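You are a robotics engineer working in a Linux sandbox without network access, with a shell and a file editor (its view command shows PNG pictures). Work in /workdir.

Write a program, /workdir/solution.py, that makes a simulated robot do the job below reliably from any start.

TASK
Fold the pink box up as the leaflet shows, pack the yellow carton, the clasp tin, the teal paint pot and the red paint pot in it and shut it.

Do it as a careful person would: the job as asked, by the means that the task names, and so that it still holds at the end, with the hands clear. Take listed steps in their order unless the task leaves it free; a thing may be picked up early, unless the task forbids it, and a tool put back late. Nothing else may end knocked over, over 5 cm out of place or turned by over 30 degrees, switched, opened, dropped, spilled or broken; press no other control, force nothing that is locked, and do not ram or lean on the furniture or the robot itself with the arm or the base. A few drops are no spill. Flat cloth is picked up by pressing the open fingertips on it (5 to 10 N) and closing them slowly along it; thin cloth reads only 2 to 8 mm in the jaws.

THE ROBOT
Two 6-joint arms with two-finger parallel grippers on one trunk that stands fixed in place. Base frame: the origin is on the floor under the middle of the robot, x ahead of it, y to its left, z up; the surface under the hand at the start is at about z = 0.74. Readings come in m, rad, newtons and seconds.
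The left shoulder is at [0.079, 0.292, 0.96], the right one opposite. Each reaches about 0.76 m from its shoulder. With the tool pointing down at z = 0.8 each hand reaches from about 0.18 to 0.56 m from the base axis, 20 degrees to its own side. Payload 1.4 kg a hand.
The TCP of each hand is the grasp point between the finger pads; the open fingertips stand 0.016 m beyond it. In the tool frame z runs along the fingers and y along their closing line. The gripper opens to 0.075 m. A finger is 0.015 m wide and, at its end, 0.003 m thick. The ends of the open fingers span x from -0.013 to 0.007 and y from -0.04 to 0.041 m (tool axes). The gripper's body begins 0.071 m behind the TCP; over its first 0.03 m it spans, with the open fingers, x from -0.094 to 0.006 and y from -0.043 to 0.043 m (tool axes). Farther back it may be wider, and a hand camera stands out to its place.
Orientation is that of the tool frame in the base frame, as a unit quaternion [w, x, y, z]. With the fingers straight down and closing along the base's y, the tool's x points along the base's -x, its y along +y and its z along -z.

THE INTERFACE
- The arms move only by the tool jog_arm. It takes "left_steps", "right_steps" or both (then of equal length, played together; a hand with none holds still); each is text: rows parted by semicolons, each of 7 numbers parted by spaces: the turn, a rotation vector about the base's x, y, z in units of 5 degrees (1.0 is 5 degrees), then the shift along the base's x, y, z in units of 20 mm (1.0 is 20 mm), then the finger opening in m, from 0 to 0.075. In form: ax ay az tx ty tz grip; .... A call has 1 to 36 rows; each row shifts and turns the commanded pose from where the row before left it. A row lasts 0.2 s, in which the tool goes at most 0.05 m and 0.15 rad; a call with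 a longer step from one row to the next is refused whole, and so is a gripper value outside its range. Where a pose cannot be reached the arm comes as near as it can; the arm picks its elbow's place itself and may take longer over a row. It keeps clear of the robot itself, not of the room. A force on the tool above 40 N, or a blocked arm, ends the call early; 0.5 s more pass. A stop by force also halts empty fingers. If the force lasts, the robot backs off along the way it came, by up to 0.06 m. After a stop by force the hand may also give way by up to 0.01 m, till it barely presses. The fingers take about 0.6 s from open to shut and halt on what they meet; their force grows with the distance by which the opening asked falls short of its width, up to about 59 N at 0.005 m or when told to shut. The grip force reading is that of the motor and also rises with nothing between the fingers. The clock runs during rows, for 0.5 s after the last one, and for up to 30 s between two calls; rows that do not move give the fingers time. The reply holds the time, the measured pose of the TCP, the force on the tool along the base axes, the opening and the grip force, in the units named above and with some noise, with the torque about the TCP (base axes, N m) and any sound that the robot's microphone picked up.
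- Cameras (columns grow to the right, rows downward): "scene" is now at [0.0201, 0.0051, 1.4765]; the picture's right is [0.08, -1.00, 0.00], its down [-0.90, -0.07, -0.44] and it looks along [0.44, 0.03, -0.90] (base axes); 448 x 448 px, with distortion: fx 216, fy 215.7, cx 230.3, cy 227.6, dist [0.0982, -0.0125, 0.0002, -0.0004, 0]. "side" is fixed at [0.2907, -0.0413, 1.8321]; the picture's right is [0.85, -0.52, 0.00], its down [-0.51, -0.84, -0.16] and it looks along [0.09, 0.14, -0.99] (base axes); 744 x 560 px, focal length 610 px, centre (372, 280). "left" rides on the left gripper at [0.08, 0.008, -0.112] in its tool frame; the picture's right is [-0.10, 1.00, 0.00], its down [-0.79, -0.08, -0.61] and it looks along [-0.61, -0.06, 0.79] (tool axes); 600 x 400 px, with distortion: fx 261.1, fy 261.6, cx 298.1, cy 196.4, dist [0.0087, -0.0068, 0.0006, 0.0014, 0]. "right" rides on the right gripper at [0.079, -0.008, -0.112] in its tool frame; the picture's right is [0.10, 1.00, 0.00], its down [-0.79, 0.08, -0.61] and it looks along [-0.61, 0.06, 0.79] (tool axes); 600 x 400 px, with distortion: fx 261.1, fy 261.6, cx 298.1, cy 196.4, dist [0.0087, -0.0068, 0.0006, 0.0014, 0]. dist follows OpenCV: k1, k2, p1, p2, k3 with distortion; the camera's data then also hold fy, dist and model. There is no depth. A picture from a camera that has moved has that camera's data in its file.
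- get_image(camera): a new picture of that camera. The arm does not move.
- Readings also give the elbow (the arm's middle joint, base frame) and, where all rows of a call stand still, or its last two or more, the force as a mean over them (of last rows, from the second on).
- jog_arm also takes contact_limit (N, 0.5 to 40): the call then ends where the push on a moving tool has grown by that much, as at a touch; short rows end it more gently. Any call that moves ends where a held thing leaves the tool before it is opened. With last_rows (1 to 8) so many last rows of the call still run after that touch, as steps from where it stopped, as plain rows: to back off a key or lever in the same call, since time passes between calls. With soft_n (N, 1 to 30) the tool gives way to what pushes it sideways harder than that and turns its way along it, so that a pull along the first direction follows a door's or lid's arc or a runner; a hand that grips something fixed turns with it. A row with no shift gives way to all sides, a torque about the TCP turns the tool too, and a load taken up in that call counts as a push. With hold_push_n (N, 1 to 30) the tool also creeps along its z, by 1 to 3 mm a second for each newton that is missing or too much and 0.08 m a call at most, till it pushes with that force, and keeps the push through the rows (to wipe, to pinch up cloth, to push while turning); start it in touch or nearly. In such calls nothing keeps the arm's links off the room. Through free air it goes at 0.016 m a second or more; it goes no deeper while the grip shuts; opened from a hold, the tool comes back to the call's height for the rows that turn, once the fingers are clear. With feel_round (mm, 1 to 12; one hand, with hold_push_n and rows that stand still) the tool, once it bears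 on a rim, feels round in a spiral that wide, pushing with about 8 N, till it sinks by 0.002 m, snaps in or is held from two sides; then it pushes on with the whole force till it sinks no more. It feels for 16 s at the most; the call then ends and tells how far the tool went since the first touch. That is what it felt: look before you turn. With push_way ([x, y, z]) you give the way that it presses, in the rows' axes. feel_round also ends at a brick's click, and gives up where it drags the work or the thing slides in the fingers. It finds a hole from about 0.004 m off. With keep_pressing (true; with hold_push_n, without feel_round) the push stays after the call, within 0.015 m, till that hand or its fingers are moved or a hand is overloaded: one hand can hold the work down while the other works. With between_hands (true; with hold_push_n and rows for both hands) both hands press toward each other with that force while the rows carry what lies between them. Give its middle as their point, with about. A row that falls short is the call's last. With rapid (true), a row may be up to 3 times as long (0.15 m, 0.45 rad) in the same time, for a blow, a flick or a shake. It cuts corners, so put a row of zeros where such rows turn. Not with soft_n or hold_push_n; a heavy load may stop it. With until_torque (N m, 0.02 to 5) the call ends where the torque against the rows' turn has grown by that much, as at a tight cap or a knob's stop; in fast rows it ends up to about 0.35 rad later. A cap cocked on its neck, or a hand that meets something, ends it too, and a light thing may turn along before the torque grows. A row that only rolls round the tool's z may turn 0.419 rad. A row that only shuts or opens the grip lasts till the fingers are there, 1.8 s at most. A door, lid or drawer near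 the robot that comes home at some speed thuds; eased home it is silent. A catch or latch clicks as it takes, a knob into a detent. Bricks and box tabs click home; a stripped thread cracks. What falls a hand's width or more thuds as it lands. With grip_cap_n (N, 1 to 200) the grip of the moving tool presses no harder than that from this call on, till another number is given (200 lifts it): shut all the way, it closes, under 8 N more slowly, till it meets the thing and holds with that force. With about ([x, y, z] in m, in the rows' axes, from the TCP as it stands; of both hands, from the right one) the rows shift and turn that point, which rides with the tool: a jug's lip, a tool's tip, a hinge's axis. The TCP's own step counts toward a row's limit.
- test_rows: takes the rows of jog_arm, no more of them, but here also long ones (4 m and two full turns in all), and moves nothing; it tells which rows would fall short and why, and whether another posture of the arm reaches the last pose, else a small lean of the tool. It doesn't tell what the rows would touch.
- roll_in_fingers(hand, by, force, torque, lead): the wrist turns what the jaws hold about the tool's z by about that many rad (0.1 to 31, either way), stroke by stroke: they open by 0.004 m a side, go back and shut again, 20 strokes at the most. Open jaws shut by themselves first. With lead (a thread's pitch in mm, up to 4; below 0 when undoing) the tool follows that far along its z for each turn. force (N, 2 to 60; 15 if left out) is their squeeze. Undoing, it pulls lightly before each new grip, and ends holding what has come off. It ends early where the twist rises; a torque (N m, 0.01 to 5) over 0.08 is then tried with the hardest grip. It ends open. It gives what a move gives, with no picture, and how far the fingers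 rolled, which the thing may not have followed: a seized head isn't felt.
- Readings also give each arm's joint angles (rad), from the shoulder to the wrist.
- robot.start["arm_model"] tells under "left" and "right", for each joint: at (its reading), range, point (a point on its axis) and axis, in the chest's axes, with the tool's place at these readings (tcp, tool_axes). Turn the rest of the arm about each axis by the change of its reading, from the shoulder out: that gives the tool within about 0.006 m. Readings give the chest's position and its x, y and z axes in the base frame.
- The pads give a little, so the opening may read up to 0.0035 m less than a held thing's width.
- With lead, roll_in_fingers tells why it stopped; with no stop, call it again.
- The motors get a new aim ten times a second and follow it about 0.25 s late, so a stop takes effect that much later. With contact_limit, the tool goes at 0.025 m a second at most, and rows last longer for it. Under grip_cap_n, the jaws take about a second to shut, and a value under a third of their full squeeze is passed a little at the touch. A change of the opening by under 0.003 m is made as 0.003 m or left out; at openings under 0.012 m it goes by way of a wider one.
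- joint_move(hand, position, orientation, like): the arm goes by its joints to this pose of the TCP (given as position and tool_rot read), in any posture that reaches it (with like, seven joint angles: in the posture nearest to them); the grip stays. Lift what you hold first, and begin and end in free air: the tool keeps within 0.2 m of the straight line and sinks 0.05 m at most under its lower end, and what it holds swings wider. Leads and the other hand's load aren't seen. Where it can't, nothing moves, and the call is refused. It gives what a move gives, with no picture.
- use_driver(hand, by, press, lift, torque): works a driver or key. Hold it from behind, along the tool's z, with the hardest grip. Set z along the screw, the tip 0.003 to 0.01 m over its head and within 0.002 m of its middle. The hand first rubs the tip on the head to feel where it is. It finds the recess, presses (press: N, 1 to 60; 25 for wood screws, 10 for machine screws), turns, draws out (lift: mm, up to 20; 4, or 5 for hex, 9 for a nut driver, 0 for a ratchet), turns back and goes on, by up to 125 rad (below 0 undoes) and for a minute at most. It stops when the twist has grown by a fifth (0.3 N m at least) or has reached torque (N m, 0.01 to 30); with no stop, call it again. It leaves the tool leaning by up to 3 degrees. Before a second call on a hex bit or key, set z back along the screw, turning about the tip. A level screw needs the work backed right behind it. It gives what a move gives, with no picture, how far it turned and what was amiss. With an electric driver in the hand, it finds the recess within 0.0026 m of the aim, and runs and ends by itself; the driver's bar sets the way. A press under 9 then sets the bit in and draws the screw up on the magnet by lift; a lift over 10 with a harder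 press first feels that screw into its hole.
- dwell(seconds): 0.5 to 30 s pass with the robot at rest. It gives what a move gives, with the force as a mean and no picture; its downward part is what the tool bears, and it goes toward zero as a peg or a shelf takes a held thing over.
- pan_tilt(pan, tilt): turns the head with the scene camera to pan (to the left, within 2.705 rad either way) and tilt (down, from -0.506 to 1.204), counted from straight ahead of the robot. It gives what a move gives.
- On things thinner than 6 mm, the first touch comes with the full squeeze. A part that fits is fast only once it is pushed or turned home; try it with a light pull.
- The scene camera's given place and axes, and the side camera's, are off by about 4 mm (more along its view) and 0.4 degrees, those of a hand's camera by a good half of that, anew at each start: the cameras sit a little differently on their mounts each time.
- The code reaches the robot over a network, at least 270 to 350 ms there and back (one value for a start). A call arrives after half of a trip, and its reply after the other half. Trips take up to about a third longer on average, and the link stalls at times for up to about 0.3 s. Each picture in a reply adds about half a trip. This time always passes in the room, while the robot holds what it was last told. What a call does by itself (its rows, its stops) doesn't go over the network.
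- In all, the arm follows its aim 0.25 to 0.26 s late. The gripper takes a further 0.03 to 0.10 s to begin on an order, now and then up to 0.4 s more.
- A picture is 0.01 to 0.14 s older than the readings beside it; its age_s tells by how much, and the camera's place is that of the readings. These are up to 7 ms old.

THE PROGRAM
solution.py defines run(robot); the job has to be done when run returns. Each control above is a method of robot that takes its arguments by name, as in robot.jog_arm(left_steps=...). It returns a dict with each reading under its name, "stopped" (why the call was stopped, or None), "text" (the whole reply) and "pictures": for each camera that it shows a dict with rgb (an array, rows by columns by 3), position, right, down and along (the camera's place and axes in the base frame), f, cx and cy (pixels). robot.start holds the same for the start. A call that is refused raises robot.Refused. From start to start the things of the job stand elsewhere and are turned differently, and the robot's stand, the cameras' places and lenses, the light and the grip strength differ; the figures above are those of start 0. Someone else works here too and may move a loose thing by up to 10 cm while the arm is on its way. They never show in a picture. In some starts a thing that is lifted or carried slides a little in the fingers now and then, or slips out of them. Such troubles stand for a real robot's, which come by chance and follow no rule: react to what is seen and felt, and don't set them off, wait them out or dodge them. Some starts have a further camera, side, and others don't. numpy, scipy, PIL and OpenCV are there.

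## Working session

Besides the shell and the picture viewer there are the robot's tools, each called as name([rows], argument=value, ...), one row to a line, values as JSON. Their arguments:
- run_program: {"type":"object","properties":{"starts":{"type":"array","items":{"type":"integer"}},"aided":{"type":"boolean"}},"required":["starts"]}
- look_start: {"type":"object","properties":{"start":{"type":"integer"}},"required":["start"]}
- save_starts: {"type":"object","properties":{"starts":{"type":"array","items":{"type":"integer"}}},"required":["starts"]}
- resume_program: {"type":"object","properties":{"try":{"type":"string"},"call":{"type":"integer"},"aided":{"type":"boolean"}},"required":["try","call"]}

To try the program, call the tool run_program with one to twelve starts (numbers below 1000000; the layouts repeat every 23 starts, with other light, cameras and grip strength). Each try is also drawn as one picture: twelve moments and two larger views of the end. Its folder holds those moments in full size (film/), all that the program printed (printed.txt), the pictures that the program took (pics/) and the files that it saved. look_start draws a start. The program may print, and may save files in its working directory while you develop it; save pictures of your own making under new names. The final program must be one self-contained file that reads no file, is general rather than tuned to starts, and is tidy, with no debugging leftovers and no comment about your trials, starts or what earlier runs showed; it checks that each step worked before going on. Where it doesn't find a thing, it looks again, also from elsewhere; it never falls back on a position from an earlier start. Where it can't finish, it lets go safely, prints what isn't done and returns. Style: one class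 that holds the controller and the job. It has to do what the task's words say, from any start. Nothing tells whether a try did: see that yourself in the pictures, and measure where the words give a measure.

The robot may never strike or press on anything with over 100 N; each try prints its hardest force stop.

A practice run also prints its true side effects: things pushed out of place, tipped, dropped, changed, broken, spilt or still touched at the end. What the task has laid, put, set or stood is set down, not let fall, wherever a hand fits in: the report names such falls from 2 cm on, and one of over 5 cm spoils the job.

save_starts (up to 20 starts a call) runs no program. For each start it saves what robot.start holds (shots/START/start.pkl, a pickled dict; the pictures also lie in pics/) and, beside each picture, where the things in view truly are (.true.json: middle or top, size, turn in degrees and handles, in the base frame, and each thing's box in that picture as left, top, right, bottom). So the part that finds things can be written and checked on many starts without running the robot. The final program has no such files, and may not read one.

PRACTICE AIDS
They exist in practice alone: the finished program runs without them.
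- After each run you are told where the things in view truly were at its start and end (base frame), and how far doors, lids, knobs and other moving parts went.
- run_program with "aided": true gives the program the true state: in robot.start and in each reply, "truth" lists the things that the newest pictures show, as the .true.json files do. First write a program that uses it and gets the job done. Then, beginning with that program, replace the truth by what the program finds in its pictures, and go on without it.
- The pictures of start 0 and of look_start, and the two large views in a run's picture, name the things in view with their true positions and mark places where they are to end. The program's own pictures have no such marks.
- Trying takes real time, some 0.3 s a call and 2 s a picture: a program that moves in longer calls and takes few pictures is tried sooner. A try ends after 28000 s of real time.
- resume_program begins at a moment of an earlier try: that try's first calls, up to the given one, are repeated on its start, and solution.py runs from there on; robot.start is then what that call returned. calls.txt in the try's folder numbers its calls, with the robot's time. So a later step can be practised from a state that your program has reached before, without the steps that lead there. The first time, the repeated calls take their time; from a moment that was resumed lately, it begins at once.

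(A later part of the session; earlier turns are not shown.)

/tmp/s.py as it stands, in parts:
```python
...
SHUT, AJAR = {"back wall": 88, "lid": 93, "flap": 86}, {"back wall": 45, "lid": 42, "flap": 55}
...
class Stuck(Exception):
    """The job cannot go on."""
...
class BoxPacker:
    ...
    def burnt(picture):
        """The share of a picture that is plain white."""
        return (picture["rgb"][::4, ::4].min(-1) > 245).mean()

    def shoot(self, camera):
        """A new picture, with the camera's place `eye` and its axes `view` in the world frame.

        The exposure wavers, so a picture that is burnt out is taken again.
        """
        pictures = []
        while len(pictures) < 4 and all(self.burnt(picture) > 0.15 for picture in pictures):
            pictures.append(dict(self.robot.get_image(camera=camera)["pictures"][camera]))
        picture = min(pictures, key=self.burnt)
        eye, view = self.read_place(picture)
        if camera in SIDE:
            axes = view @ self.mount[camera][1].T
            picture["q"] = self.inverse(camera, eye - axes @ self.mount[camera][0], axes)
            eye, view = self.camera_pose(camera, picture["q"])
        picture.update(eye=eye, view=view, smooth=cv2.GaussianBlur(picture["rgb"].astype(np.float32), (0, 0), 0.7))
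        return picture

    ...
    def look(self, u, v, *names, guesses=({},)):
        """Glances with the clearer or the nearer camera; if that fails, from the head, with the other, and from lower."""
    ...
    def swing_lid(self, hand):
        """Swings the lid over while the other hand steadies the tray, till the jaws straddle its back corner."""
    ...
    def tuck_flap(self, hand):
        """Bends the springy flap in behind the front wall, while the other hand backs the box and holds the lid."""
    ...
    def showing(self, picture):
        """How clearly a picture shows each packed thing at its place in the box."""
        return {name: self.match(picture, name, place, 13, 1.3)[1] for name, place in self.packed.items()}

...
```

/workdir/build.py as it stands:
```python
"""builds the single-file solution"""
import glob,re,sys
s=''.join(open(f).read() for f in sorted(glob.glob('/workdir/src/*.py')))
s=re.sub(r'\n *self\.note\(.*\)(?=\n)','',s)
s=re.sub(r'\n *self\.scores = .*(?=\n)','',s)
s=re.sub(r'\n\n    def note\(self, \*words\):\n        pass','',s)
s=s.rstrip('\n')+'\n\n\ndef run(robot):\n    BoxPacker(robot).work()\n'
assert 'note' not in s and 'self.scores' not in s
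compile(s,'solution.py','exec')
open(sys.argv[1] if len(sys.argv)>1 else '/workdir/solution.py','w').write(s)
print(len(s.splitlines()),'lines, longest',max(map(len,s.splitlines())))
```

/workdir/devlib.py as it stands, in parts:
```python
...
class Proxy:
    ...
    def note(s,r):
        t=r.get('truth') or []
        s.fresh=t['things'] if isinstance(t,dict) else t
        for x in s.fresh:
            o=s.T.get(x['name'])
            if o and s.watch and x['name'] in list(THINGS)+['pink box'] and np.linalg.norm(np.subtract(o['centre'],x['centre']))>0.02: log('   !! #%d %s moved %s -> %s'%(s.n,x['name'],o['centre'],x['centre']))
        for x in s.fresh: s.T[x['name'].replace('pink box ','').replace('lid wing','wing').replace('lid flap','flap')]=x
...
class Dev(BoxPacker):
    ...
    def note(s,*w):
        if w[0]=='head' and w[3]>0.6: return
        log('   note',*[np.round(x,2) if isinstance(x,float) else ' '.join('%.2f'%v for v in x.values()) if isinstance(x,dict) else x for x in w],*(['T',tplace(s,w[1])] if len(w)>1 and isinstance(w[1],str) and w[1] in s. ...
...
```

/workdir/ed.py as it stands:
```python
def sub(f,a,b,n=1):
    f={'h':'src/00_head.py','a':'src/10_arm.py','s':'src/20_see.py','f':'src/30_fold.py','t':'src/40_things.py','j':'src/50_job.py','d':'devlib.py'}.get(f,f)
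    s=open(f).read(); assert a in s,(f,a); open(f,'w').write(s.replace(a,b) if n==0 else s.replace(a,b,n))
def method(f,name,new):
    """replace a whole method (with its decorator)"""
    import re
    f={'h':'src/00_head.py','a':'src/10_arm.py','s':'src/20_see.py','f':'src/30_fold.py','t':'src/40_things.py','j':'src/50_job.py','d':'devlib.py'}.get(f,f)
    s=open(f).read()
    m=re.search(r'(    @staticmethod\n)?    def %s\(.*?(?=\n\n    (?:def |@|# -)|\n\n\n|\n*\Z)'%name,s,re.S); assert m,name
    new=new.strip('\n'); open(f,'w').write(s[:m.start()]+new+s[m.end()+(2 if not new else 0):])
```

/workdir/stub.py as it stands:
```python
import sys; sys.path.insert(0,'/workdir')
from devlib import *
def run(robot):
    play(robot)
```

```bash
cd /workdir && python - <<'E'
import glob,numpy as np
from PIL import Image
for r in sorted(glob.glob('runs/091_*')):
    o={}
    for f in sorted(glob.glob(r+'/pics/*.png')):
        cam=f.split('_')[-1][:-4]
        if cam=='side': continue
        a=np.array(Image.open(f).convert('RGB'))[::4,::4]
        o.setdefault(cam,[]).append(((a.min(-1)>245).mean(),np.median(a.mean(-1))))
    print(r[-3:],*['%s n%d burnt %s'%(c[0],len(v),np.round(100*np.percentile([x[0] for x in v],[10,50,90,100]),1)) for c,v in sorted(o.items())],'last',np.round([100*x[0] for x in o['right'][-4:]],1))
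E
sed -n 60,235p src/20_see.py
```

```text
107 l n13 burnt [0.  0.1 0.9 5.5] r n33 burnt [0.  0.  1.1 1.6] s n4 burnt [1.9 1.9 2.1 2.1] last [1.2 1.2 1.6 0.5]
108 l n17 burnt [0.  0.  1.5 7.4] r n37 burnt [0.  0.5 3.8 8.5] s n4 burnt [1.9 2.  2.3 2.4] last [5.8 1.3 1.9 8.5]
112 l n17 burnt [0.  0.  0.  0.1] r n31 burnt [ 0.1  0.8  7.4 13.6] s n4 burnt [0.5 0.5 1.  1.3] last [2.8 7.4 1.4 0.3]
113 l n15 burnt [0.  0.  0.  0.1] r n34 burnt [0. 0. 0. 0.] s n4 burnt [0.2 0.8 1.  1. ] last [0. 0. 0. 0.]
114 l n15 burnt [0.  0.2 4.3 6.9] r n36 burnt [ 0.   0.2  2.3 15.1] s n5 burnt [0.4 0.4 1.8 2.6] last [0.8 2.9 0.  0. ]
115 l n15 burnt [0.  0.  0.  0.3] r n34 burnt [0. 0. 0. 0.] s n4 burnt [1.1 1.2 2.  2.4] last [0. 0. 0. 0.]
116 l n17 burnt [0.  0.  0.  0.2] r n34 burnt [0.  0.1 1.4 4. ] s n4 burnt [0. 0. 0. 0.] last [1.4 1.5 1.6 0. ]
117 l n17 burnt [0.  0.  0.3 0.4] r n32 burnt [0.  0.  0.  0.5] s n4 burnt [0.  0.  0.  0.1] last [0.5 0.  0.  0. ]
118 l n13 burnt [0.  0.2 5.6 7.7] r n38 burnt [0.  0.5 2.2 9.6] s n5 burnt [1.7 1.8 2.9 3.6] last [1.8 9.6 0.  0.5]
119 l n22 burnt [ 0.   0.6 14.2 26.3] r n38 burnt [0.  0.3 1.9 5.6] s n5 burnt [0.6 0.6 0.8 1. ] last [1.9 2.  1.7 0. ]
120 l n15 burnt [0.  1.  6.8 7.7] r n34 burnt [0.  0.6 2.7 7.3] s n4 burnt [1.6 2.1 2.3 2.4] last [1.5 0.2 3.6 2. ]
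121 l n15 burnt [0.  0.  0.1 0.2] r n35 burnt [0.  0.1 0.7 2. ] s n4 burnt [0.3 0.4 0.4 0.5] last [2. 2. 1. 0.]
        return points, self.sample(picture, self.project(picture, points))

    # ------------------------------------------------------------------ the model of the box

    @staticmethod
    def frames(place, folds):
        """For each panel, the turn and shift that take its points from the flat blank into the world."""
        frames = {None: (about(EZ, place[2]), flat(place, CARD / 2))}
        for name, panel in PANELS.items():
            axes, shift = frames[panel.parent]
            if folds.get(name):
                bend, crease = about((panel.out[1], -panel.out[0], 0), folds[name]), flat(panel.crease)
                axes, shift = axes @ bend, shift + axes @ (crease - bend @ crease)
            frames[name] = axes, shift
        return tuple(np.array([frames[name][k] for name in PANELS]) for k in (0, 1))

    def spot(self, u, v, z=0.0):
        """World point of a point in the box's frame."""
        return flat(self.place) + self.way(u, v, z)

    def way(self, u, v, z=0.0):
        """World direction of a direction in the box's frame."""
        return about(EZ, self.place[2]) @ (u, v, z)

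    @staticmethod
    def sides(corners):
        """Start, run and outward normal of each side of a convex polygon."""
        corners = np.array(corners, float)
        runs = np.roll(corners, -1, 0) - corners
        normals = unit(runs[:, ::-1] * (1, -1))
        return corners, runs, normals * np.sign(((corners - corners.mean(0)) * normals).sum(1))[:, None]

    def first_hit(self, frames, eye, rays):
        """For each ray from the eye, the first panel that it meets (-1: none) and how far off that is."""
        hit, depth = np.full(len(rays), -1), np.full(len(rays), np.inf)
        for index, (panel, axes, shift) in enumerate(zip(PANELS.values(), *frames)):
            start, runs = (eye - shift) @ axes, rays @ axes
            reach = -start[2] / np.where(np.abs(runs[:, 2]) < 1e-6, 1e-6, runs[:, 2])
            corners, _, normals = self.sides(panel.corners)
            inside = ((start + reach[:, None] * runs)[:, :2] @ normals.T <= (corners * normals).sum(1)).all(1)
            nearer = inside & (reach > 0) & (reach < depth)
            hit[nearer], depth[nearer] = index, reach[nearer]
        return hit, depth

    def borders(self):
        """Points round the panels: their panel, place, run and way out in it, and whether the card is cut there."""
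        found = []
        for index, panel in enumerate(PANELS.values()):
            for corner, run, normal in zip(*self.sides(panel.corners)):
                length = np.linalg.norm(run)
                found += [(index, *(corner + run * at / length), 0, *run / length, 0, *normal, 0)
                          for at in np.linspace(3, length - 3, int(length / 5)) if length > 12]
        owner, local, runs, outs = np.split(np.array(found), (1, 4, 7), axis=1)
        blank = self.frames(np.zeros(3), {})
        cut = self.first_hit(blank, 1e6 * EZ, unit(local + 0.5 * outs - 1e6 * EZ))[0] < 0
        return owner[:, 0].astype(int), local, runs, outs, cut

    def edges(self, picture, frames):
        """The box's edges that show in a picture.

        Gives points on them as panel and place in it, their pixels, the normals in the picture, and
        whether the pink ends there, at the room or at a white cut face, or only changes its shade.
        """
        owner, local, runs, outs, cut = (np.repeat(part, 2, axis=0) for part in self.rims)
        local[:, 2] = np.resize((CARD / 2, -CARD / 2), len(local))
        faces, runs, outs = (np.einsum("nij,nj->ni", frames[0][owner], part) for part in (unit(local * EZ), runs, outs))
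        points = self.carried(frames, owner, local)
        rays = points - picture["eye"]
        depth = np.linalg.norm(rays, axis=1)
        white = cut & ((rays * outs).sum(1) < -0.25 * depth)
        beyond = unit(np.cross(runs, rays))
        beyond *= np.sign((beyond * np.where(white[:, None], -faces, outs)).sum(1))[:, None]
        within, front = self.first_hit(frames, picture["eye"], unit(rays - 2 * beyond))
        behind, far = self.first_hit(frames, picture["eye"], unit(rays + 3.5 * beyond))
        bent = np.abs((frames[0][behind][:, :, 2] * faces).sum(1)) < 0.8
        outline = (((beyond * faces).sum(1) > 0) & ((beyond * outs).sum(1) > 0.12)
                   & ((behind < 0) | (far > depth + 14) & (behind != owner) & (bent | (points[:, 2] > 9))))
        pixels = self.project(picture, points)
        keep = ((within >= 0) & (front > depth - 6) & (far > depth - 6) & ("q" in picture or points[:, 0] > HIDDEN)
                & np.where(white, (behind < 0) | (points[:, 2] > 9), outline)
                & (pixels > 6).all(1) & (pixels < np.array(picture["rgb"].shape[1::-1]) - 7).all(1))
        along = unit(self.project(picture, points + runs) - pixels)
        normals = along[:, ::-1] * (1, -1)
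        normals *= np.sign(((self.project(picture, points + beyond) - pixels) * normals).sum(1))[:, None]
        return owner[keep], local[keep], pixels[keep], normals[keep], (white | (behind < 0))[keep]

    @staticmethod
    def carried(frames, owner, local):
        return np.einsum("nij,nj->ni", frames[0][owner], local) + frames[1][owner]

    def contrast(self, picture, pixels, normals, lone, reach):
        """Offsets across each edge and how much the picture looks like that edge there (1: clearly)."""
        offsets = np.arange(-reach - 2.5, reach + 2.6, 0.5)
        colours = self.sample(picture, pixels[:, None] + normals[:, None] * offsets[:, None]) + 8
        logs = np.log(colours)
        step = logs[:, 3:-7] - logs[:, 7:-3]
        outline = (1.25 * step[..., 0] - step[..., 1]) / 0.08
        shade = np.abs(step.mean(-1)) / 0.05
        light = colours[..., 0] > 0.3 * np.percentile(picture["smooth"][::8, ::8, 0], 90)
        open_view = light[:, :-10] & light[:, 10:]
        in_view = (open_view.mean(1) > 0.5) & (colours.min((1, 2)) < 248)
        return offsets[5:-5], np.where(lone[:, None], outline, shade) * open_view, in_view

    def fit(self, picture, camera=(0, 0), place=(0, 0), folds=None, reaches=(12, 8, 5, 3, 3)):
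        """Fits the model to the edges in a picture.

        `camera` and `place` give the spread of their shift and turn, `folds` that of each crease
        that may have moved. Gives the picture with its camera moved, the box's place, its folds,
        the information on the change of all these, and the number of edge points that agree.
        """
        folds = folds or {}
        spread = np.r_[np.repeat(camera, 3), place[0], place[0], place[1], list(folds.values())]
        free = np.flatnonzero(spread)

        def state(x):
            change = np.zeros(len(spread))
            change[free] = x * spread[free]
            bent = {name: self.folds[name] + by for name, by in zip(folds, change[9:])}
            return (dict(picture, eye=picture["eye"] + change[:3], view=turn(change[3:6]) @ picture["view"]),
                    self.place + change[6:9], {**self.folds, **bent})

        x, information, agree = np.zeros(len(free)), np.eye(len(free)), 0
        for reach in reaches:
            moved, *box = state(x)
            owner, local, pixels, normals, lone = self.edges(moved, self.frames(*box))
            if len(owner) < 12:
                break
            offsets, strength, _ = self.contrast(picture, pixels, normals, lone, reach)
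            strength = np.sqrt(strength.clip(0))
            best = (strength * (1 - 0.4 * (offsets / reach) ** 2))[:, 1:-1].argmax(1) + 1
            before, peak, after = (strength[np.arange(len(best)), best + k] for k in (-1, 0, 1))
            off = offsets[best] + (0.25 * (after - before) / np.maximum(2 * peak - before - after, 1e-3)).clip(-.5, .5)
            slopes = np.zeros((len(owner), len(free)))
            for k, nudge in enumerate(0.01 * np.eye(len(free))):
                moved, *box = state(x + nudge)
                shifted = self.project(moved, self.carried(self.frames(*box), owner, local))
                slopes[:, k] = ((shifted - pixels) * normals).sum(1) / 0.01
            step, scale = np.zeros(len(free)), reach / 4
            for _ in range(6):
                weight = (peak > 0.8) * np.where(lone, 0.5, 0.2) / (scale ** 2 + (off - slopes @ step) ** 2)
                information = (slopes.T * weight) @ slopes + np.eye(len(free))
                step = np.linalg.solve(information, (slopes.T * weight) @ off - x)
            x = x + step
            agree = int(((peak > 0.8) & (np.abs(off - slopes @ step) < 1)).sum())
        return *state(x), information / np.outer(spread[free], spread[free]), agree

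    def support(self, picture, folds):
        """How many more of the model's edge points show in a picture than fail to, and the share that do."""
        _, _, pixels, normals, lone = self.edges(picture, self.frames(self.place, folds))
        if not len(pixels):
            return 0.0, 0.0
        _, strength, in_view = self.contrast(picture, pixels, normals, lone, 2)
        shown = strength.max(1).clip(0, 1.5)[in_view & lone] / 1.5
        return (shown - 0.4).sum(), shown.sum() / max(len(shown), 40)

    def measure(self, picture, names):
        """Updates the box's place and the named folds from a picture; gives the share of its edges that show."""
        for reaches in (20, 12, 8, 5, 3), (5, 3):
            self.place = self.fit(picture, place=(8, 3), reaches=reaches)[1]
            for name in names:
                self.folds[name] = max(range(-4, 125, 4), key=lambda angle: (
                    self.support(picture, {**self.folds, name: angle})[0] - abs(angle - self.folds[name]) / 100))
        _, self.place, self.folds, _, _ = self.fit(picture, place=(4, 2), folds=dict.fromkeys(names, 4), reaches=(4, 3))
        return self.support(picture, self.folds)[1]

    def viewpoint(self, hand, point, height):
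        """An aim from which the hand's camera sees a point of the table from above, clear of the fingers."""
        for pitch in range(-10, 41, 5):
            axes = self.stance(hand, EY, pitch=pitch)
            eye = flat(point, height) - EX * height * np.tan(np.radians(pitch + 19))
            aim = Aim(eye - axes @ self.mount[hand][0], axes, 0.0, np.zeros(3))
            if self.slack(hand, aim) > 0.1:
                break
        return aim._replace(tcp=np.maximum(aim.tcp, (250, -np.inf, height - 140)))

    def glance(self, hand, u, v, names=(), guesses=({},), height=270.0):
```

```bash
cd /workdir && cat > e5.py <<'E'
from ed import *
sub('s','all(self.burnt(picture) > 0.15 for picture in pictures)','all(self.burnt(picture) > 0.035 for picture in pictures)')
method('j','close','''
    def is_shut(self):
        """Looks whether the lid lies level and hides the things."""
        picture = self.look(0, 0, "back wall", "lid", guesses=(SHUT, AJAR))
        self.note("showing", self.showing(picture))
        return self.folds["back wall"] + self.folds["lid"] > 170 and np.mean(list(self.showing(picture).values())) < 0.45

    def close(self):
        """Shuts the lid; it stays down by itself only with its flap inside the front wall."""
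        if self.folds["back wall"] > 30 and self.is_shut():
            return
        self.folds.update(AJAR)
        self.swing_lid("right")
        self.tuck_flap("left")
        if not self.is_shut():
            raise Stuck("the lid did not stay shut")
''')
E
PYTHONPATH=/workdir python e5.py && python build.py /tmp/s.py; grep -n "glare\|burnt" src/*.py | cut -c1-170; cp stub.py solution.py
```

```text
1753 lines, longest 125
src/10_arm.py:22:        self.glare = dict.fromkeys(SIDE, 0.0)
src/20_see.py:18:    def burnt(picture):
src/20_see.py:25:        The exposure wavers, so a picture that is burnt out is taken again.
src/20_see.py:28:        while len(pictures) < 4 and all(self.burnt(picture) > 0.035 for picture in pictures):
src/20_see.py:30:        picture = min(pictures, key=self.burnt)
src/20_see.py:255:        best = "right" if self.glare["right"] < self.glare["left"] + 0.05 else "left"
src/20_see.py:345:                self.glare[hand] += (self.burnt(picture) - self.glare[hand]) / 5
```

run_program(starts=[122,125,126,127,128,129,130,131,132,133,134,135], aided=true)

```text
start 122: the program ran to its end; ended at 1139 s after 604 calls; force stops 0; side effects: none; picture: runs/092_start122/film.png
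truly, at the start (base frame, m): pink box middle [0.454, 0.056, 0.741], turned -90.0 degrees; yellow carton middle [0.575, -0.137, 0.753], turned 44.0 degrees; pink box inside top [0.456, 0.056, 0.743], turned -90.0 degrees; clasp tin middle [0.394, -0.148, 0.751], turned 115.0 degrees; teal paint pot middle [0.393, 0.245, 0.756], turned 75.0 degrees; red paint pot middle [0.547, 0.218, 0.756], turned -141.0 degrees; pink box right front ear middle [0.356, -0.052, 0.741], turned to -0.0 degrees (shut 90.0, open 0.0); pink box wall top middle [0.334, 0.057, 0.741], turned to -0.0 degrees (shut 90.0, open 0.0); pink box right side middle [0.453, -0.053, 0.741], turned to 0.0 degrees (shut 90.0, open 0.0); pink box inner wall middle [0.308, 0.057, 0.741], turned to -0.0 degrees (shut 90.0, open 0.0); pink box front wall middle [0.36, 0.057, 0.741], turned to -0.0 degrees (shut 90.0, open 0.0); pink box left front ear middle [0.358, 0.166, 0.741], turned to -0.0 degrees (shut 90.0, open 0.0); pink box left side middle [0.455, 0.165, 0.741], turned to 0.0 degrees (shut 90.0, open 0.0); pink box right back ear middle [0.547, -0.053, 0.741], turned to 0.0 degrees (shut 90.0, open 0.0); pink box back wall middle [0.548, 0.055, 0.741], turned to -0.0 degrees (shut 90.0, open 0.0); pink box left back ear middle [0.548, 0.164, 0.741], turned to 0.0 degrees (shut 90.0, open 0.0)
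truly, at the end (base frame, m): pink box middle [0.399, 0.108, 0.741], turned 180.0 degrees; yellow carton middle [0.373, 0.089, 0.756], turned 0.0 degrees; pink box inside top [0.399, 0.106, 0.743], turned 180.0 degrees; clasp tin middle [0.371, -0.346, 0.751], turned 69.0 degrees; teal paint pot middle [0.396, 0.303, 0.756], turned 89.0 degrees; red paint pot middle [0.537, 0.327, 0.756], turned -126.0 degrees; pink box right front ear middle [0.34, 0.176, 0.765], turned to 89.6 degrees (shut 90.0, open 0.0); pink box wall top middle [0.399, 0.176, 0.787], turned to 81.1 degrees (shut 90.0, open 0.0); pink box lid flap middle [0.398, -0.154, 0.789], turned to 0.4 degrees (shut 90.0, open 0.0); pink box front wall middle [0.399, 0.179, 0.764], turned to 89.4 degrees (shut 90.0, open 0.0); pink box right side middle [0.312, 0.108, 0.764], turned to 88.7 degrees (shut 90.0, open 0.0); pink box inner wall middle [0.399, 0.172, 0.765], turned to 97.9 degrees (shut 90.0, open 0.0); pink box right lid wing middle [0.319, -0.071, 0.786], turned to 99.8 degrees (shut 90.0, open 0.0); pink box left front ear middle [0.457, 0.176, 0.764], turned to 89.6 degrees (shut 90.0, open 0.0); pink box lid middle [0.398, -0.072, 0.769], turned to -0.5 degrees (shut 90.0, open 0.0); pink box right back ear middle [0.337, 0.038, 0.764], turned to 85.8 degrees (shut 90.0, open 0.0)
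truly, parts that move: pink box right front ear turns from 90 (shut) to 0 (open) degrees: -0 at the start, -28.2 to 150.6 on the way, 89.6 at the end; pink box wall top turns from 90 (shut) to 0 (open) degrees: -0 at the start, -0 to 98.4 on the way, 81.1 at the end; pink box right side turns from 90 (shut) to 0 (open) degrees: 0 at the start, -0.1 to 146.6 on the way, 88.7 at the end; pink box inner wall turns from 90 (shut) to 0 (open) degrees: -0 at the start, -0 to 109.3 on the way, 97.9 at the end; pink box front wall turns from 90 (shut) to 0 (open) degrees: -0 at the start, -0.3 to 90.7 on the way, 89.4 at the end; pink box left front ear turns from 90 (shut) to 0 (open) degrees: -0 at the start, -10.1 to 148.9 on the way, 89.6 at the end; pink box left side turns from 90 (shut) to 0 (open) degrees: 0 at the start, 0 to 140.5 on the way, 89.5 at the end; pink box right back ear turns from 90 (shut) to 0 (open) degrees: 0 at the start, -28.1 to 164.8 on the way, 85.8 at the end
Trouble: the box does not look as it should
Trouble: not all of the things can be seen
Trouble: not all of the things can be seen
Trouble: not all of the things can be seen
survey#52 clear_the_way#121 lay_blank#158 fold_sides#230 fold_ears#286 fold_front#336 fold_wings#405 fold_flap#439 FAIL#604 pack_all: Stuck('gave up') t1139

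start 125: the program ran to its end; ended at 890 s after 459 calls; force stops 0; side effects: none; picture: runs/092_start125/film.png
truly, at the start (base frame, m): pink box middle [0.364, 0.108, 0.741], turned -62.0 degrees; yellow carton middle [0.516, -0.107, 0.753], turned 5.0 degrees; pink box inside top [0.366, 0.108, 0.743], turned -62.0 degrees; clasp tin middle [0.356, -0.149, 0.751], turned 8.0 degrees; teal paint pot middle [0.207, 0.249, 0.756], turned 67.0 degrees; red paint pot middle [0.314, 0.336, 0.756], turned -92.0 degrees; pink box inner wall middle [0.236, 0.04, 0.741], turned to 0.0 degrees (shut 90.0, open 0.0); pink box right front ear middle [0.33, -0.034, 0.741], turned to -0.0 degrees (shut 90.0, open 0.0); pink box wall top middle [0.258, 0.052, 0.741], turned to -0.0 degrees (shut 90.0, open 0.0); pink box front wall middle [0.281, 0.064, 0.741], turned to -0.0 degrees (shut 90.0, open 0.0); pink box left side middle [0.314, 0.204, 0.741], turned to 0.0 degrees (shut 90.0, open 0.0); pink box left back ear middle [0.396, 0.248, 0.741], turned to 0.0 degrees (shut 90.0, open 0.0); pink box right side middle [0.415, 0.011, 0.741], turned to 0.0 degrees (shut 90.0, open 0.0); pink box left front ear middle [0.228, 0.159, 0.741], turned to -0.0 degrees (shut 90.0, open 0.0); stepped side panel middle [0.45, 0.482, 0.854], turned -90.0 degrees; pink box left lid wing middle [0.483, 0.282, 0.741], turned to 0.0 degrees (shut 90.0, open 0.0)
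truly, at the end (base frame, m): pink box middle [0.405, 0.107, 0.741], turned 180.0 degrees; yellow carton middle [0.377, 0.089, 0.756], turned 0.0 degrees; pink box inside top [0.405, 0.106, 0.743], turned 180.0 degrees; clasp tin middle [0.449, 0.088, 0.754], turned -22.0 degrees; teal paint pot middle [0.438, 0.135, 0.759], turned 67.0 degrees; red paint pot middle [0.374, 0.136, 0.759], turned 119.0 degrees; pink box wall top middle [0.406, 0.176, 0.787], turned to 81.0 degrees (shut 90.0, open 0.0); pink box right side middle [0.319, 0.108, 0.764], turned to 89.4 degrees (shut 90.0, open 0.0); pink box front wall middle [0.406, 0.179, 0.764], turned to 89.4 degrees (shut 90.0, open 0.0); pink box right lid wing middle [0.326, 0.103, 0.768], turned to 99.7 degrees (shut 90.0, open 0.0); pink box inner wall middle [0.406, 0.172, 0.765], turned to 98.0 degrees (shut 90.0, open 0.0); pink box lid flap middle [0.406, 0.168, 0.765], turned to 85.5 degrees (shut 90.0, open 0.0); pink box lid middle [0.405, 0.1, 0.785], turned to 94.2 degrees (shut 90.0, open 0.0); green clay dish middle [0.24, 0.476, 0.751], turned -90.0 degrees; stepped side panel middle [0.45, 0.482, 0.854], turned -90.0 degrees; pink box left front ear middle [0.464, 0.175, 0.764], turned to 89.6 degrees (shut 90.0, open 0.0)
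truly, parts that move: pink box inner wall turns from 90 (shut) to 0 (open) degrees: 0 at the start, 0 to 108.2 on the way, 98 at the end; pink box right front ear turns from 90 (shut) to 0 (open) degrees: -0 at the start, -31.9 to 156.2 on the way, 89.6 at the end; pink box wall top turns from 90 (shut) to 0 (open) degrees: -0 at the start, -0 to 98.3 on the way, 81 at the end; pink box front wall turns from 90 (shut) to 0 (open) degrees: -0 at the start, -0 to 90.7 on the way, 89.4 at the end; pink box left side turns from 90 (shut) to 0 (open) degrees: 0 at the start, 0 to 139.1 on the way, 90.1 at the end; pink box left back ear turns from 90 (shut) to 0 (open) degrees: 0 at the start, -7.4 to 166.1 on the way, 89.4 at the end; pink box right side turns from 90 (shut) to 0 (open) degrees: 0 at the start, -0.2 to 147.8 on the way, 89.4 at the end; pink box left front ear turns from 90 (shut) to 0 (open) degrees: -0 at the start, -7.5 to 152 on the way, 89.6 at the end
survey#46 clear_the_way#74 lay_blank#91 fold_sides#138 fold_ears#189 fold_front#234 fold_wings#299 fold_flap#329 pack_all#426 close#451 t890

start 126: the program ran to its end; ended at 918 s after 490 calls; force stops 0; side effects: none; picture: runs/092_start126/film.png
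truly, at the start (base frame, m): pink box middle [0.401, -0.045, 0.741], turned -85.0 degrees; yellow carton middle [0.39, -0.256, 0.753], turned 164.0 degrees; pink box inside top [0.402, -0.045, 0.743], turned -85.0 degrees; clasp tin middle [0.626, -0.236, 0.751], turned -83.0 degrees; teal paint pot middle [0.258, 0.203, 0.756], turned -8.0 degrees; red paint pot middle [0.453, 0.166, 0.756], turned 67.0 degrees; pink box left front ear middle [0.295, 0.056, 0.741], turned to -0.0 degrees (shut 90.0, open 0.0); pink box right front ear middle [0.313, -0.162, 0.741], turned to -0.0 degrees (shut 90.0, open 0.0); pink box left side middle [0.392, 0.064, 0.741], turned to 0.0 degrees (shut 90.0, open 0.0); pink box right side middle [0.41, -0.154, 0.741], turned to 0.0 degrees (shut 90.0, open 0.0); pink box front wall middle [0.307, -0.053, 0.741], turned to -0.0 degrees (shut 90.0, open 0.0); pink box wall top middle [0.281, -0.055, 0.741], turned to -0.0 degrees (shut 90.0, open 0.0); pink box inner wall middle [0.255, -0.057, 0.741], turned to 0.0 degrees (shut 90.0, open 0.0); pink box left back ear middle [0.485, 0.071, 0.741], turned to 0.0 degrees (shut 90.0, open 0.0); pink box right back ear middle [0.503, -0.146, 0.741], turned to 0.0 degrees (shut 90.0, open 0.0); pink box back wall middle [0.494, -0.037, 0.741], turned to -0.0 degrees (shut 90.0, open 0.0)
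truly, at the end (base frame, m): pink box middle [0.403, 0.035, 0.741], turned -179.0 degrees; yellow carton middle [0.38, 0.018, 0.756], turned -179.0 degrees; pink box inside top [0.403, 0.033, 0.743], turned -179.0 degrees; clasp tin middle [0.448, 0.017, 0.754], turned -82.0 degrees; teal paint pot middle [0.437, 0.065, 0.759], turned -21.0 degrees; red paint pot middle [0.373, 0.066, 0.759], turned -8.0 degrees; green clay dish middle [0.29, 0.376, 0.751], turned -90.0 degrees; pink box right front ear middle [0.343, 0.102, 0.764], turned to 89.6 degrees (shut 90.0, open 0.0); pink box wall top middle [0.401, 0.104, 0.787], turned to 82.6 degrees (shut 90.0, open 0.0); stepped side panel middle [0.5, 0.382, 0.854], turned -90.0 degrees; pink clay dish middle [0.29, 0.464, 0.751], turned -90.0 degrees; card holder middle [0.375, 0.42, 0.747], turned -90.0 degrees; pink box front wall middle [0.401, 0.107, 0.764], turned to 89.4 degrees (shut 90.0, open 0.0); pink box inner wall middle [0.402, 0.1, 0.765], turned to 96.4 degrees (shut 90.0, open 0.0); pink box lid flap middle [0.402, 0.095, 0.765], turned to 85.6 degrees (shut 90.0, open 0.0); pink box right side middle [0.316, 0.034, 0.764], turned to 89.5 degrees (shut 90.0, open 0.0)
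truly, parts that move: pink box left front ear turns from 90 (shut) to 0 (open) degrees: -0 at the start, -22.8 to 149.6 on the way, 89.6 at the end; pink box right front ear turns from 90 (shut) to 0 (open) degrees: -0 at the start, -30.6 to 149.7 on the way, 89.6 at the end; pink box left side turns from 90 (shut) to 0 (open) degrees: 0 at the start, 0 to 144.9 on the way, 89.4 at the end; pink box right side turns from 90 (shut) to 0 (open) degrees: 0 at the start, 0 to 147.4 on the way, 89.5 at the end; pink box front wall turns from 90 (shut) to 0 (open) degrees: -0 at the start, -0 to 90.7 on the way, 89.4 at the end; pink box wall top turns from 90 (shut) to 0 (open) degrees: -0 at the start, -0 to 98.2 on the way, 82.6 at the end; pink box inner wall turns from 90 (shut) to 0 (open) degrees: 0 at the start, 0 to 107.9 on the way, 96.4 at the end; pink box left back ear turns from 90 (shut) to 0 (open) degrees: 0 at the start, -22.8 to 163.9 on the way, 89.4 at the end
survey#45 clear_the_way#89 lay_blank#99 fold_sides#155 fold_ears#208 fold_front#256 fold_wings#326 fold_flap#359 pack_all#448 close#482 t918

start 127: the program ran to its end; ended at 936 s after 501 calls; force stops 0; side effects: none; picture: runs/092_start127/film.png
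truly, at the start (base frame, m): pink box middle [0.491, -0.089, 0.741], turned -29.0 degrees; yellow carton middle [0.289, -0.225, 0.753], turned 3.0 degrees; pink box inside top [0.492, -0.088, 0.743], turned -29.0 degrees; clasp tin middle [0.264, -0.104, 0.751], turned -89.0 degrees; teal paint pot middle [0.383, 0.337, 0.756], turned -53.0 degrees; red paint pot middle [0.405, 0.197, 0.756], turned -18.0 degrees; pink box left front ear middle [0.349, -0.12, 0.741], turned to -0.0 degrees (shut 90.0, open 0.0); pink box inner wall middle [0.419, -0.216, 0.741], turned to 0.0 degrees (shut 90.0, open 0.0); pink box wall top middle [0.432, -0.194, 0.741], turned to -0.0 degrees (shut 90.0, open 0.0); pink box front wall middle [0.445, -0.171, 0.741], turned to -0.0 degrees (shut 90.0, open 0.0); pink box left lid wing middle [0.497, 0.121, 0.741], turned to 0.0 degrees (shut 90.0, open 0.0); pink box left back ear middle [0.442, 0.046, 0.741], turned to 0.0 degrees (shut 90.0, open 0.0); pink box left side middle [0.396, -0.036, 0.741], turned to 0.0 degrees (shut 90.0, open 0.0); pink box right front ear middle [0.538, -0.227, 0.741], turned to -0.0 degrees (shut 90.0, open 0.0); stepped side panel middle [0.45, 0.432, 0.854], turned -90.0 degrees; pink box right side middle [0.586, -0.143, 0.741], turned to 0.0 degrees (shut 90.0, open 0.0)
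truly, at the end (base frame, m): pink box middle [0.408, 0.069, 0.741], turned 180.0 degrees; yellow carton middle [0.381, 0.05, 0.756], turned 0.0 degrees; pink box inside top [0.408, 0.067, 0.743], turned 180.0 degrees; clasp tin middle [0.454, 0.048, 0.754], turned -119.0 degrees; teal paint pot middle [0.443, 0.103, 0.759], turned -143.0 degrees; red paint pot middle [0.377, 0.1, 0.759], turned -93.0 degrees; green clay dish middle [0.24, 0.426, 0.751], turned -90.0 degrees; stepped side panel middle [0.45, 0.432, 0.854], turned -90.0 degrees; pink box wall top middle [0.409, 0.137, 0.787], turned to 81.7 degrees (shut 90.0, open 0.0); price tag middle [0.325, 0.47, 0.765], turned -90.0 degrees; pink box front wall middle [0.409, 0.141, 0.764], turned to 89.4 degrees (shut 90.0, open 0.0); pink box inner wall middle [0.409, 0.134, 0.765], turned to 97.3 degrees (shut 90.0, open 0.0); pink box lid flap middle [0.409, 0.13, 0.762], turned to 86.9 degrees (shut 90.0, open 0.0); pink box right side middle [0.322, 0.069, 0.764], turned to 89.5 degrees (shut 90.0, open 0.0); card holder middle [0.325, 0.47, 0.747], turned -90.0 degrees; pink box right lid wing middle [0.329, 0.066, 0.766], turned to 99.6 degrees (shut 90.0, open 0.0)
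truly, parts that move: pink box left front ear turns from 90 (shut) to 0 (open) degrees: -0 at the start, -28 to 148.6 on the way, 89.6 at the end; pink box inner wall turns from 90 (shut) to 0 (open) degrees: 0 at the start, 0 to 109.7 on the way, 97.3 at the end; pink box wall top turns from 90 (shut) to 0 (open) degrees: -0 at the start, -0.1 to 98.4 on the way, 81.7 at the end; pink box front wall turns from 90 (shut) to 0 (open) degrees: -0 at the start, -0 to 90.7 on the way, 89.4 at the end; pink box left lid wing turns from 90 (shut) to 0 (open) degrees: 0 at the start, -0.2 to 172 on the way, 99.6 at the end; pink box left back ear turns from 90 (shut) to 0 (open) degrees: 0 at the start, -28 to 165.7 on the way, 89.5 at the end; pink box left side turns from 90 (shut) to 0 (open) degrees: 0 at the start, 0 to 146.7 on the way, 89.5 at the end; pink box right front ear turns from 90 (shut) to 0 (open) degrees: -0 at the start, -27.9 to 152.5 on the way, 89.6 at the end
survey#44 clear_the_way#87 lay_blank#115 fold_sides#171 fold_ears#225 fold_front#275 fold_wings#343 fold_flap#375 pack_all#463 close#493 t936

start 128: the program ran to its end; ended at 959 s after 504 calls; force stops 0; side effects: none; picture: runs/092_start128/film.png
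truly, at the start (base frame, m): pink box middle [0.47, 0.037, 0.741], turned -124.0 degrees; yellow carton middle [0.498, -0.249, 0.753], turned -66.0 degrees; pink box inside top [0.471, 0.036, 0.743], turned -124.0 degrees; clasp tin middle [0.342, -0.253, 0.751], turned -171.0 degrees; teal paint pot middle [0.502, 0.291, 0.756], turned 9.0 degrees; red paint pot middle [0.559, 0.239, 0.756], turned 113.0 degrees; pink box right side middle [0.409, -0.054, 0.741], turned to 0.0 degrees (shut 90.0, open 0.0); pink box right front ear middle [0.328, 0.001, 0.741], turned to -0.0 degrees (shut 90.0, open 0.0); green clay dish middle [0.34, 0.426, 0.751], turned -90.0 degrees; pink clay dish middle [0.34, 0.514, 0.751], turned -90.0 degrees; price tag middle [0.425, 0.47, 0.765], turned -90.0 degrees; pink box right back ear middle [0.486, -0.106, 0.741], turned to 0.0 degrees (shut 90.0, open 0.0); green cat key ring middle [0.33, 0.637, 0.773], turned -90.0 degrees; card holder middle [0.425, 0.47, 0.747], turned -90.0 degrees; blue bear key ring middle [0.39, 0.637, 0.773], turned -90.0 degrees; pink box front wall middle [0.392, 0.09, 0.741], turned to -0.0 degrees (shut 90.0, open 0.0)
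truly, at the end (base frame, m): pink box middle [0.404, 0.069, 0.741], turned -180.0 degrees; yellow carton middle [0.379, 0.053, 0.756], turned 0.0 degrees; pink box inside top [0.404, 0.067, 0.743], turned -180.0 degrees; clasp tin middle [0.448, 0.049, 0.754], turned -170.0 degrees; teal paint pot middle [0.437, 0.098, 0.759], turned -49.0 degrees; red paint pot middle [0.373, 0.097, 0.759], turned 23.0 degrees; pink box right front ear middle [0.345, 0.137, 0.764], turned to 89.6 degrees (shut 90.0, open 0.0); pink box wall top middle [0.404, 0.137, 0.787], turned to 80.5 degrees (shut 90.0, open 0.0); green clay dish middle [0.34, 0.426, 0.751], turned -90.0 degrees; pink box front wall middle [0.403, 0.141, 0.764], turned to 89.4 degrees (shut 90.0, open 0.0); pink box inner wall middle [0.404, 0.133, 0.765], turned to 98.5 degrees (shut 90.0, open 0.0); pink box lid flap middle [0.404, 0.13, 0.763], turned to 87.4 degrees (shut 90.0, open 0.0); pink box right side middle [0.317, 0.068, 0.764], turned to 89.4 degrees (shut 90.0, open 0.0); pink box right lid wing middle [0.325, 0.065, 0.767], turned to 99.7 degrees (shut 90.0, open 0.0); pink box lid middle [0.404, 0.063, 0.784], turned to 92.7 degrees (shut 90.0, open 0.0); pink box left front ear middle [0.461, 0.137, 0.764], turned to 89.6 degrees (shut 90.0, open 0.0)
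truly, parts that move: pink box right side turns from 90 (shut) to 0 (open) degrees: 0 at the start, 0 to 146.3 on the way, 89.4 at the end; pink box right front ear turns from 90 (shut) to 0 (open) degrees: -0 at the start, -27.8 to 150.9 on the way, 89.6 at the end; pink box right back ear turns from 90 (shut) to 0 (open) degrees: 0 at the start, -27.8 to 163.1 on the way, 89.5 at the end; pink box front wall turns from 90 (shut) to 0 (open) degrees: -0 at the start, -0 to 90.7 on the way, 89.4 at the end; pink box inner wall turns from 90 (shut) to 0 (open) degrees: 0 at the start, 0 to 101 on the way, 98.5 at the end; pink box wall top turns from 90 (shut) to 0 (open) degrees: -0 at the start, -0 to 98.3 on the way, 80.5 at the end; pink box left front ear turns from 90 (shut) to 0 (open) degrees: -0 at the start, -25.9 to 151.3 on the way, 89.6 at the end; pink box back wall turns from 90 (shut) to 0 (open) degrees: -0 at the start, -0 to 90.6 on the way, 89.4 at the end
survey#49 clear_the_way#109 lay_blank#126 fold_sides#182 fold_ears#235 fold_front#274 fold_wings#338 fold_flap#369 pack_all#470 close#496 t959

start 129: the program ran to its end; ended at 868 s after 461 calls; force stops 0; side effects: none; picture: runs/092_start129/film.png
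truly, at the start (base frame, m): pink box middle [0.336, -0.003, 0.741], turned -89.0 degrees; yellow carton middle [0.476, -0.227, 0.753], turned 140.0 degrees; pink box inside top [0.338, -0.003, 0.743], turned -89.0 degrees; clasp tin middle [0.259, -0.212, 0.751], turned -5.0 degrees; teal paint pot middle [0.408, 0.18, 0.756], turned -179.0 degrees; red paint pot middle [0.369, 0.237, 0.756], turned -120.0 degrees; pink box left side middle [0.335, 0.107, 0.741], turned to 0.0 degrees (shut 90.0, open 0.0); pink box left front ear middle [0.238, 0.105, 0.741], turned to -0.0 degrees (shut 90.0, open 0.0); pink box left back ear middle [0.428, 0.108, 0.741], turned to 0.0 degrees (shut 90.0, open 0.0); pink box front wall middle [0.242, -0.004, 0.741], turned to -0.0 degrees (shut 90.0, open 0.0); pink box wall top middle [0.216, -0.004, 0.741], turned to -0.0 degrees (shut 90.0, open 0.0); pink box back wall middle [0.431, -0.001, 0.741], turned to -0.0 degrees (shut 90.0, open 0.0); pink box inner wall middle [0.191, -0.005, 0.741], turned to 0.0 degrees (shut 90.0, open 0.0); pink box left lid wing middle [0.521, 0.099, 0.741], turned to 0.0 degrees (shut 90.0, open 0.0); folded t-shirt middle [0.35, -0.613, 0.771], turned -89.0 degrees; stepped side panel middle [0.45, 0.382, 0.854], turned -90.0 degrees
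truly, at the end (base frame, m): pink box middle [0.401, 0.026, 0.741], turned 180.0 degrees; yellow carton middle [0.373, 0.006, 0.756], turned 180.0 degrees; pink box inside top [0.401, 0.025, 0.743], turned 180.0 degrees; clasp tin middle [0.443, 0.004, 0.754], turned -97.0 degrees; teal paint pot middle [0.432, 0.054, 0.759], turned 105.0 degrees; red paint pot middle [0.369, 0.055, 0.759], turned 166.0 degrees; green clay dish middle [0.24, 0.376, 0.751], turned -90.0 degrees; stepped side panel middle [0.45, 0.382, 0.854], turned -90.0 degrees; price tag middle [0.325, 0.42, 0.765], turned -90.0 degrees; card holder middle [0.325, 0.42, 0.747], turned -90.0 degrees; pink box right front ear middle [0.343, 0.095, 0.764], turned to 89.6 degrees (shut 90.0, open 0.0); stepped side panel middle [0.45, 0.458, 0.854], turned -90.0 degrees; pink clay dish middle [0.24, 0.464, 0.751], turned -90.0 degrees; pink box wall top middle [0.401, 0.095, 0.787], turned to 79.9 degrees (shut 90.0, open 0.0); pink box front wall middle [0.401, 0.098, 0.764], turned to 89.4 degrees (shut 90.0, open 0.0); pink box inner wall middle [0.401, 0.091, 0.766], turned to 99.0 degrees (shut 90.0, open 0.0)
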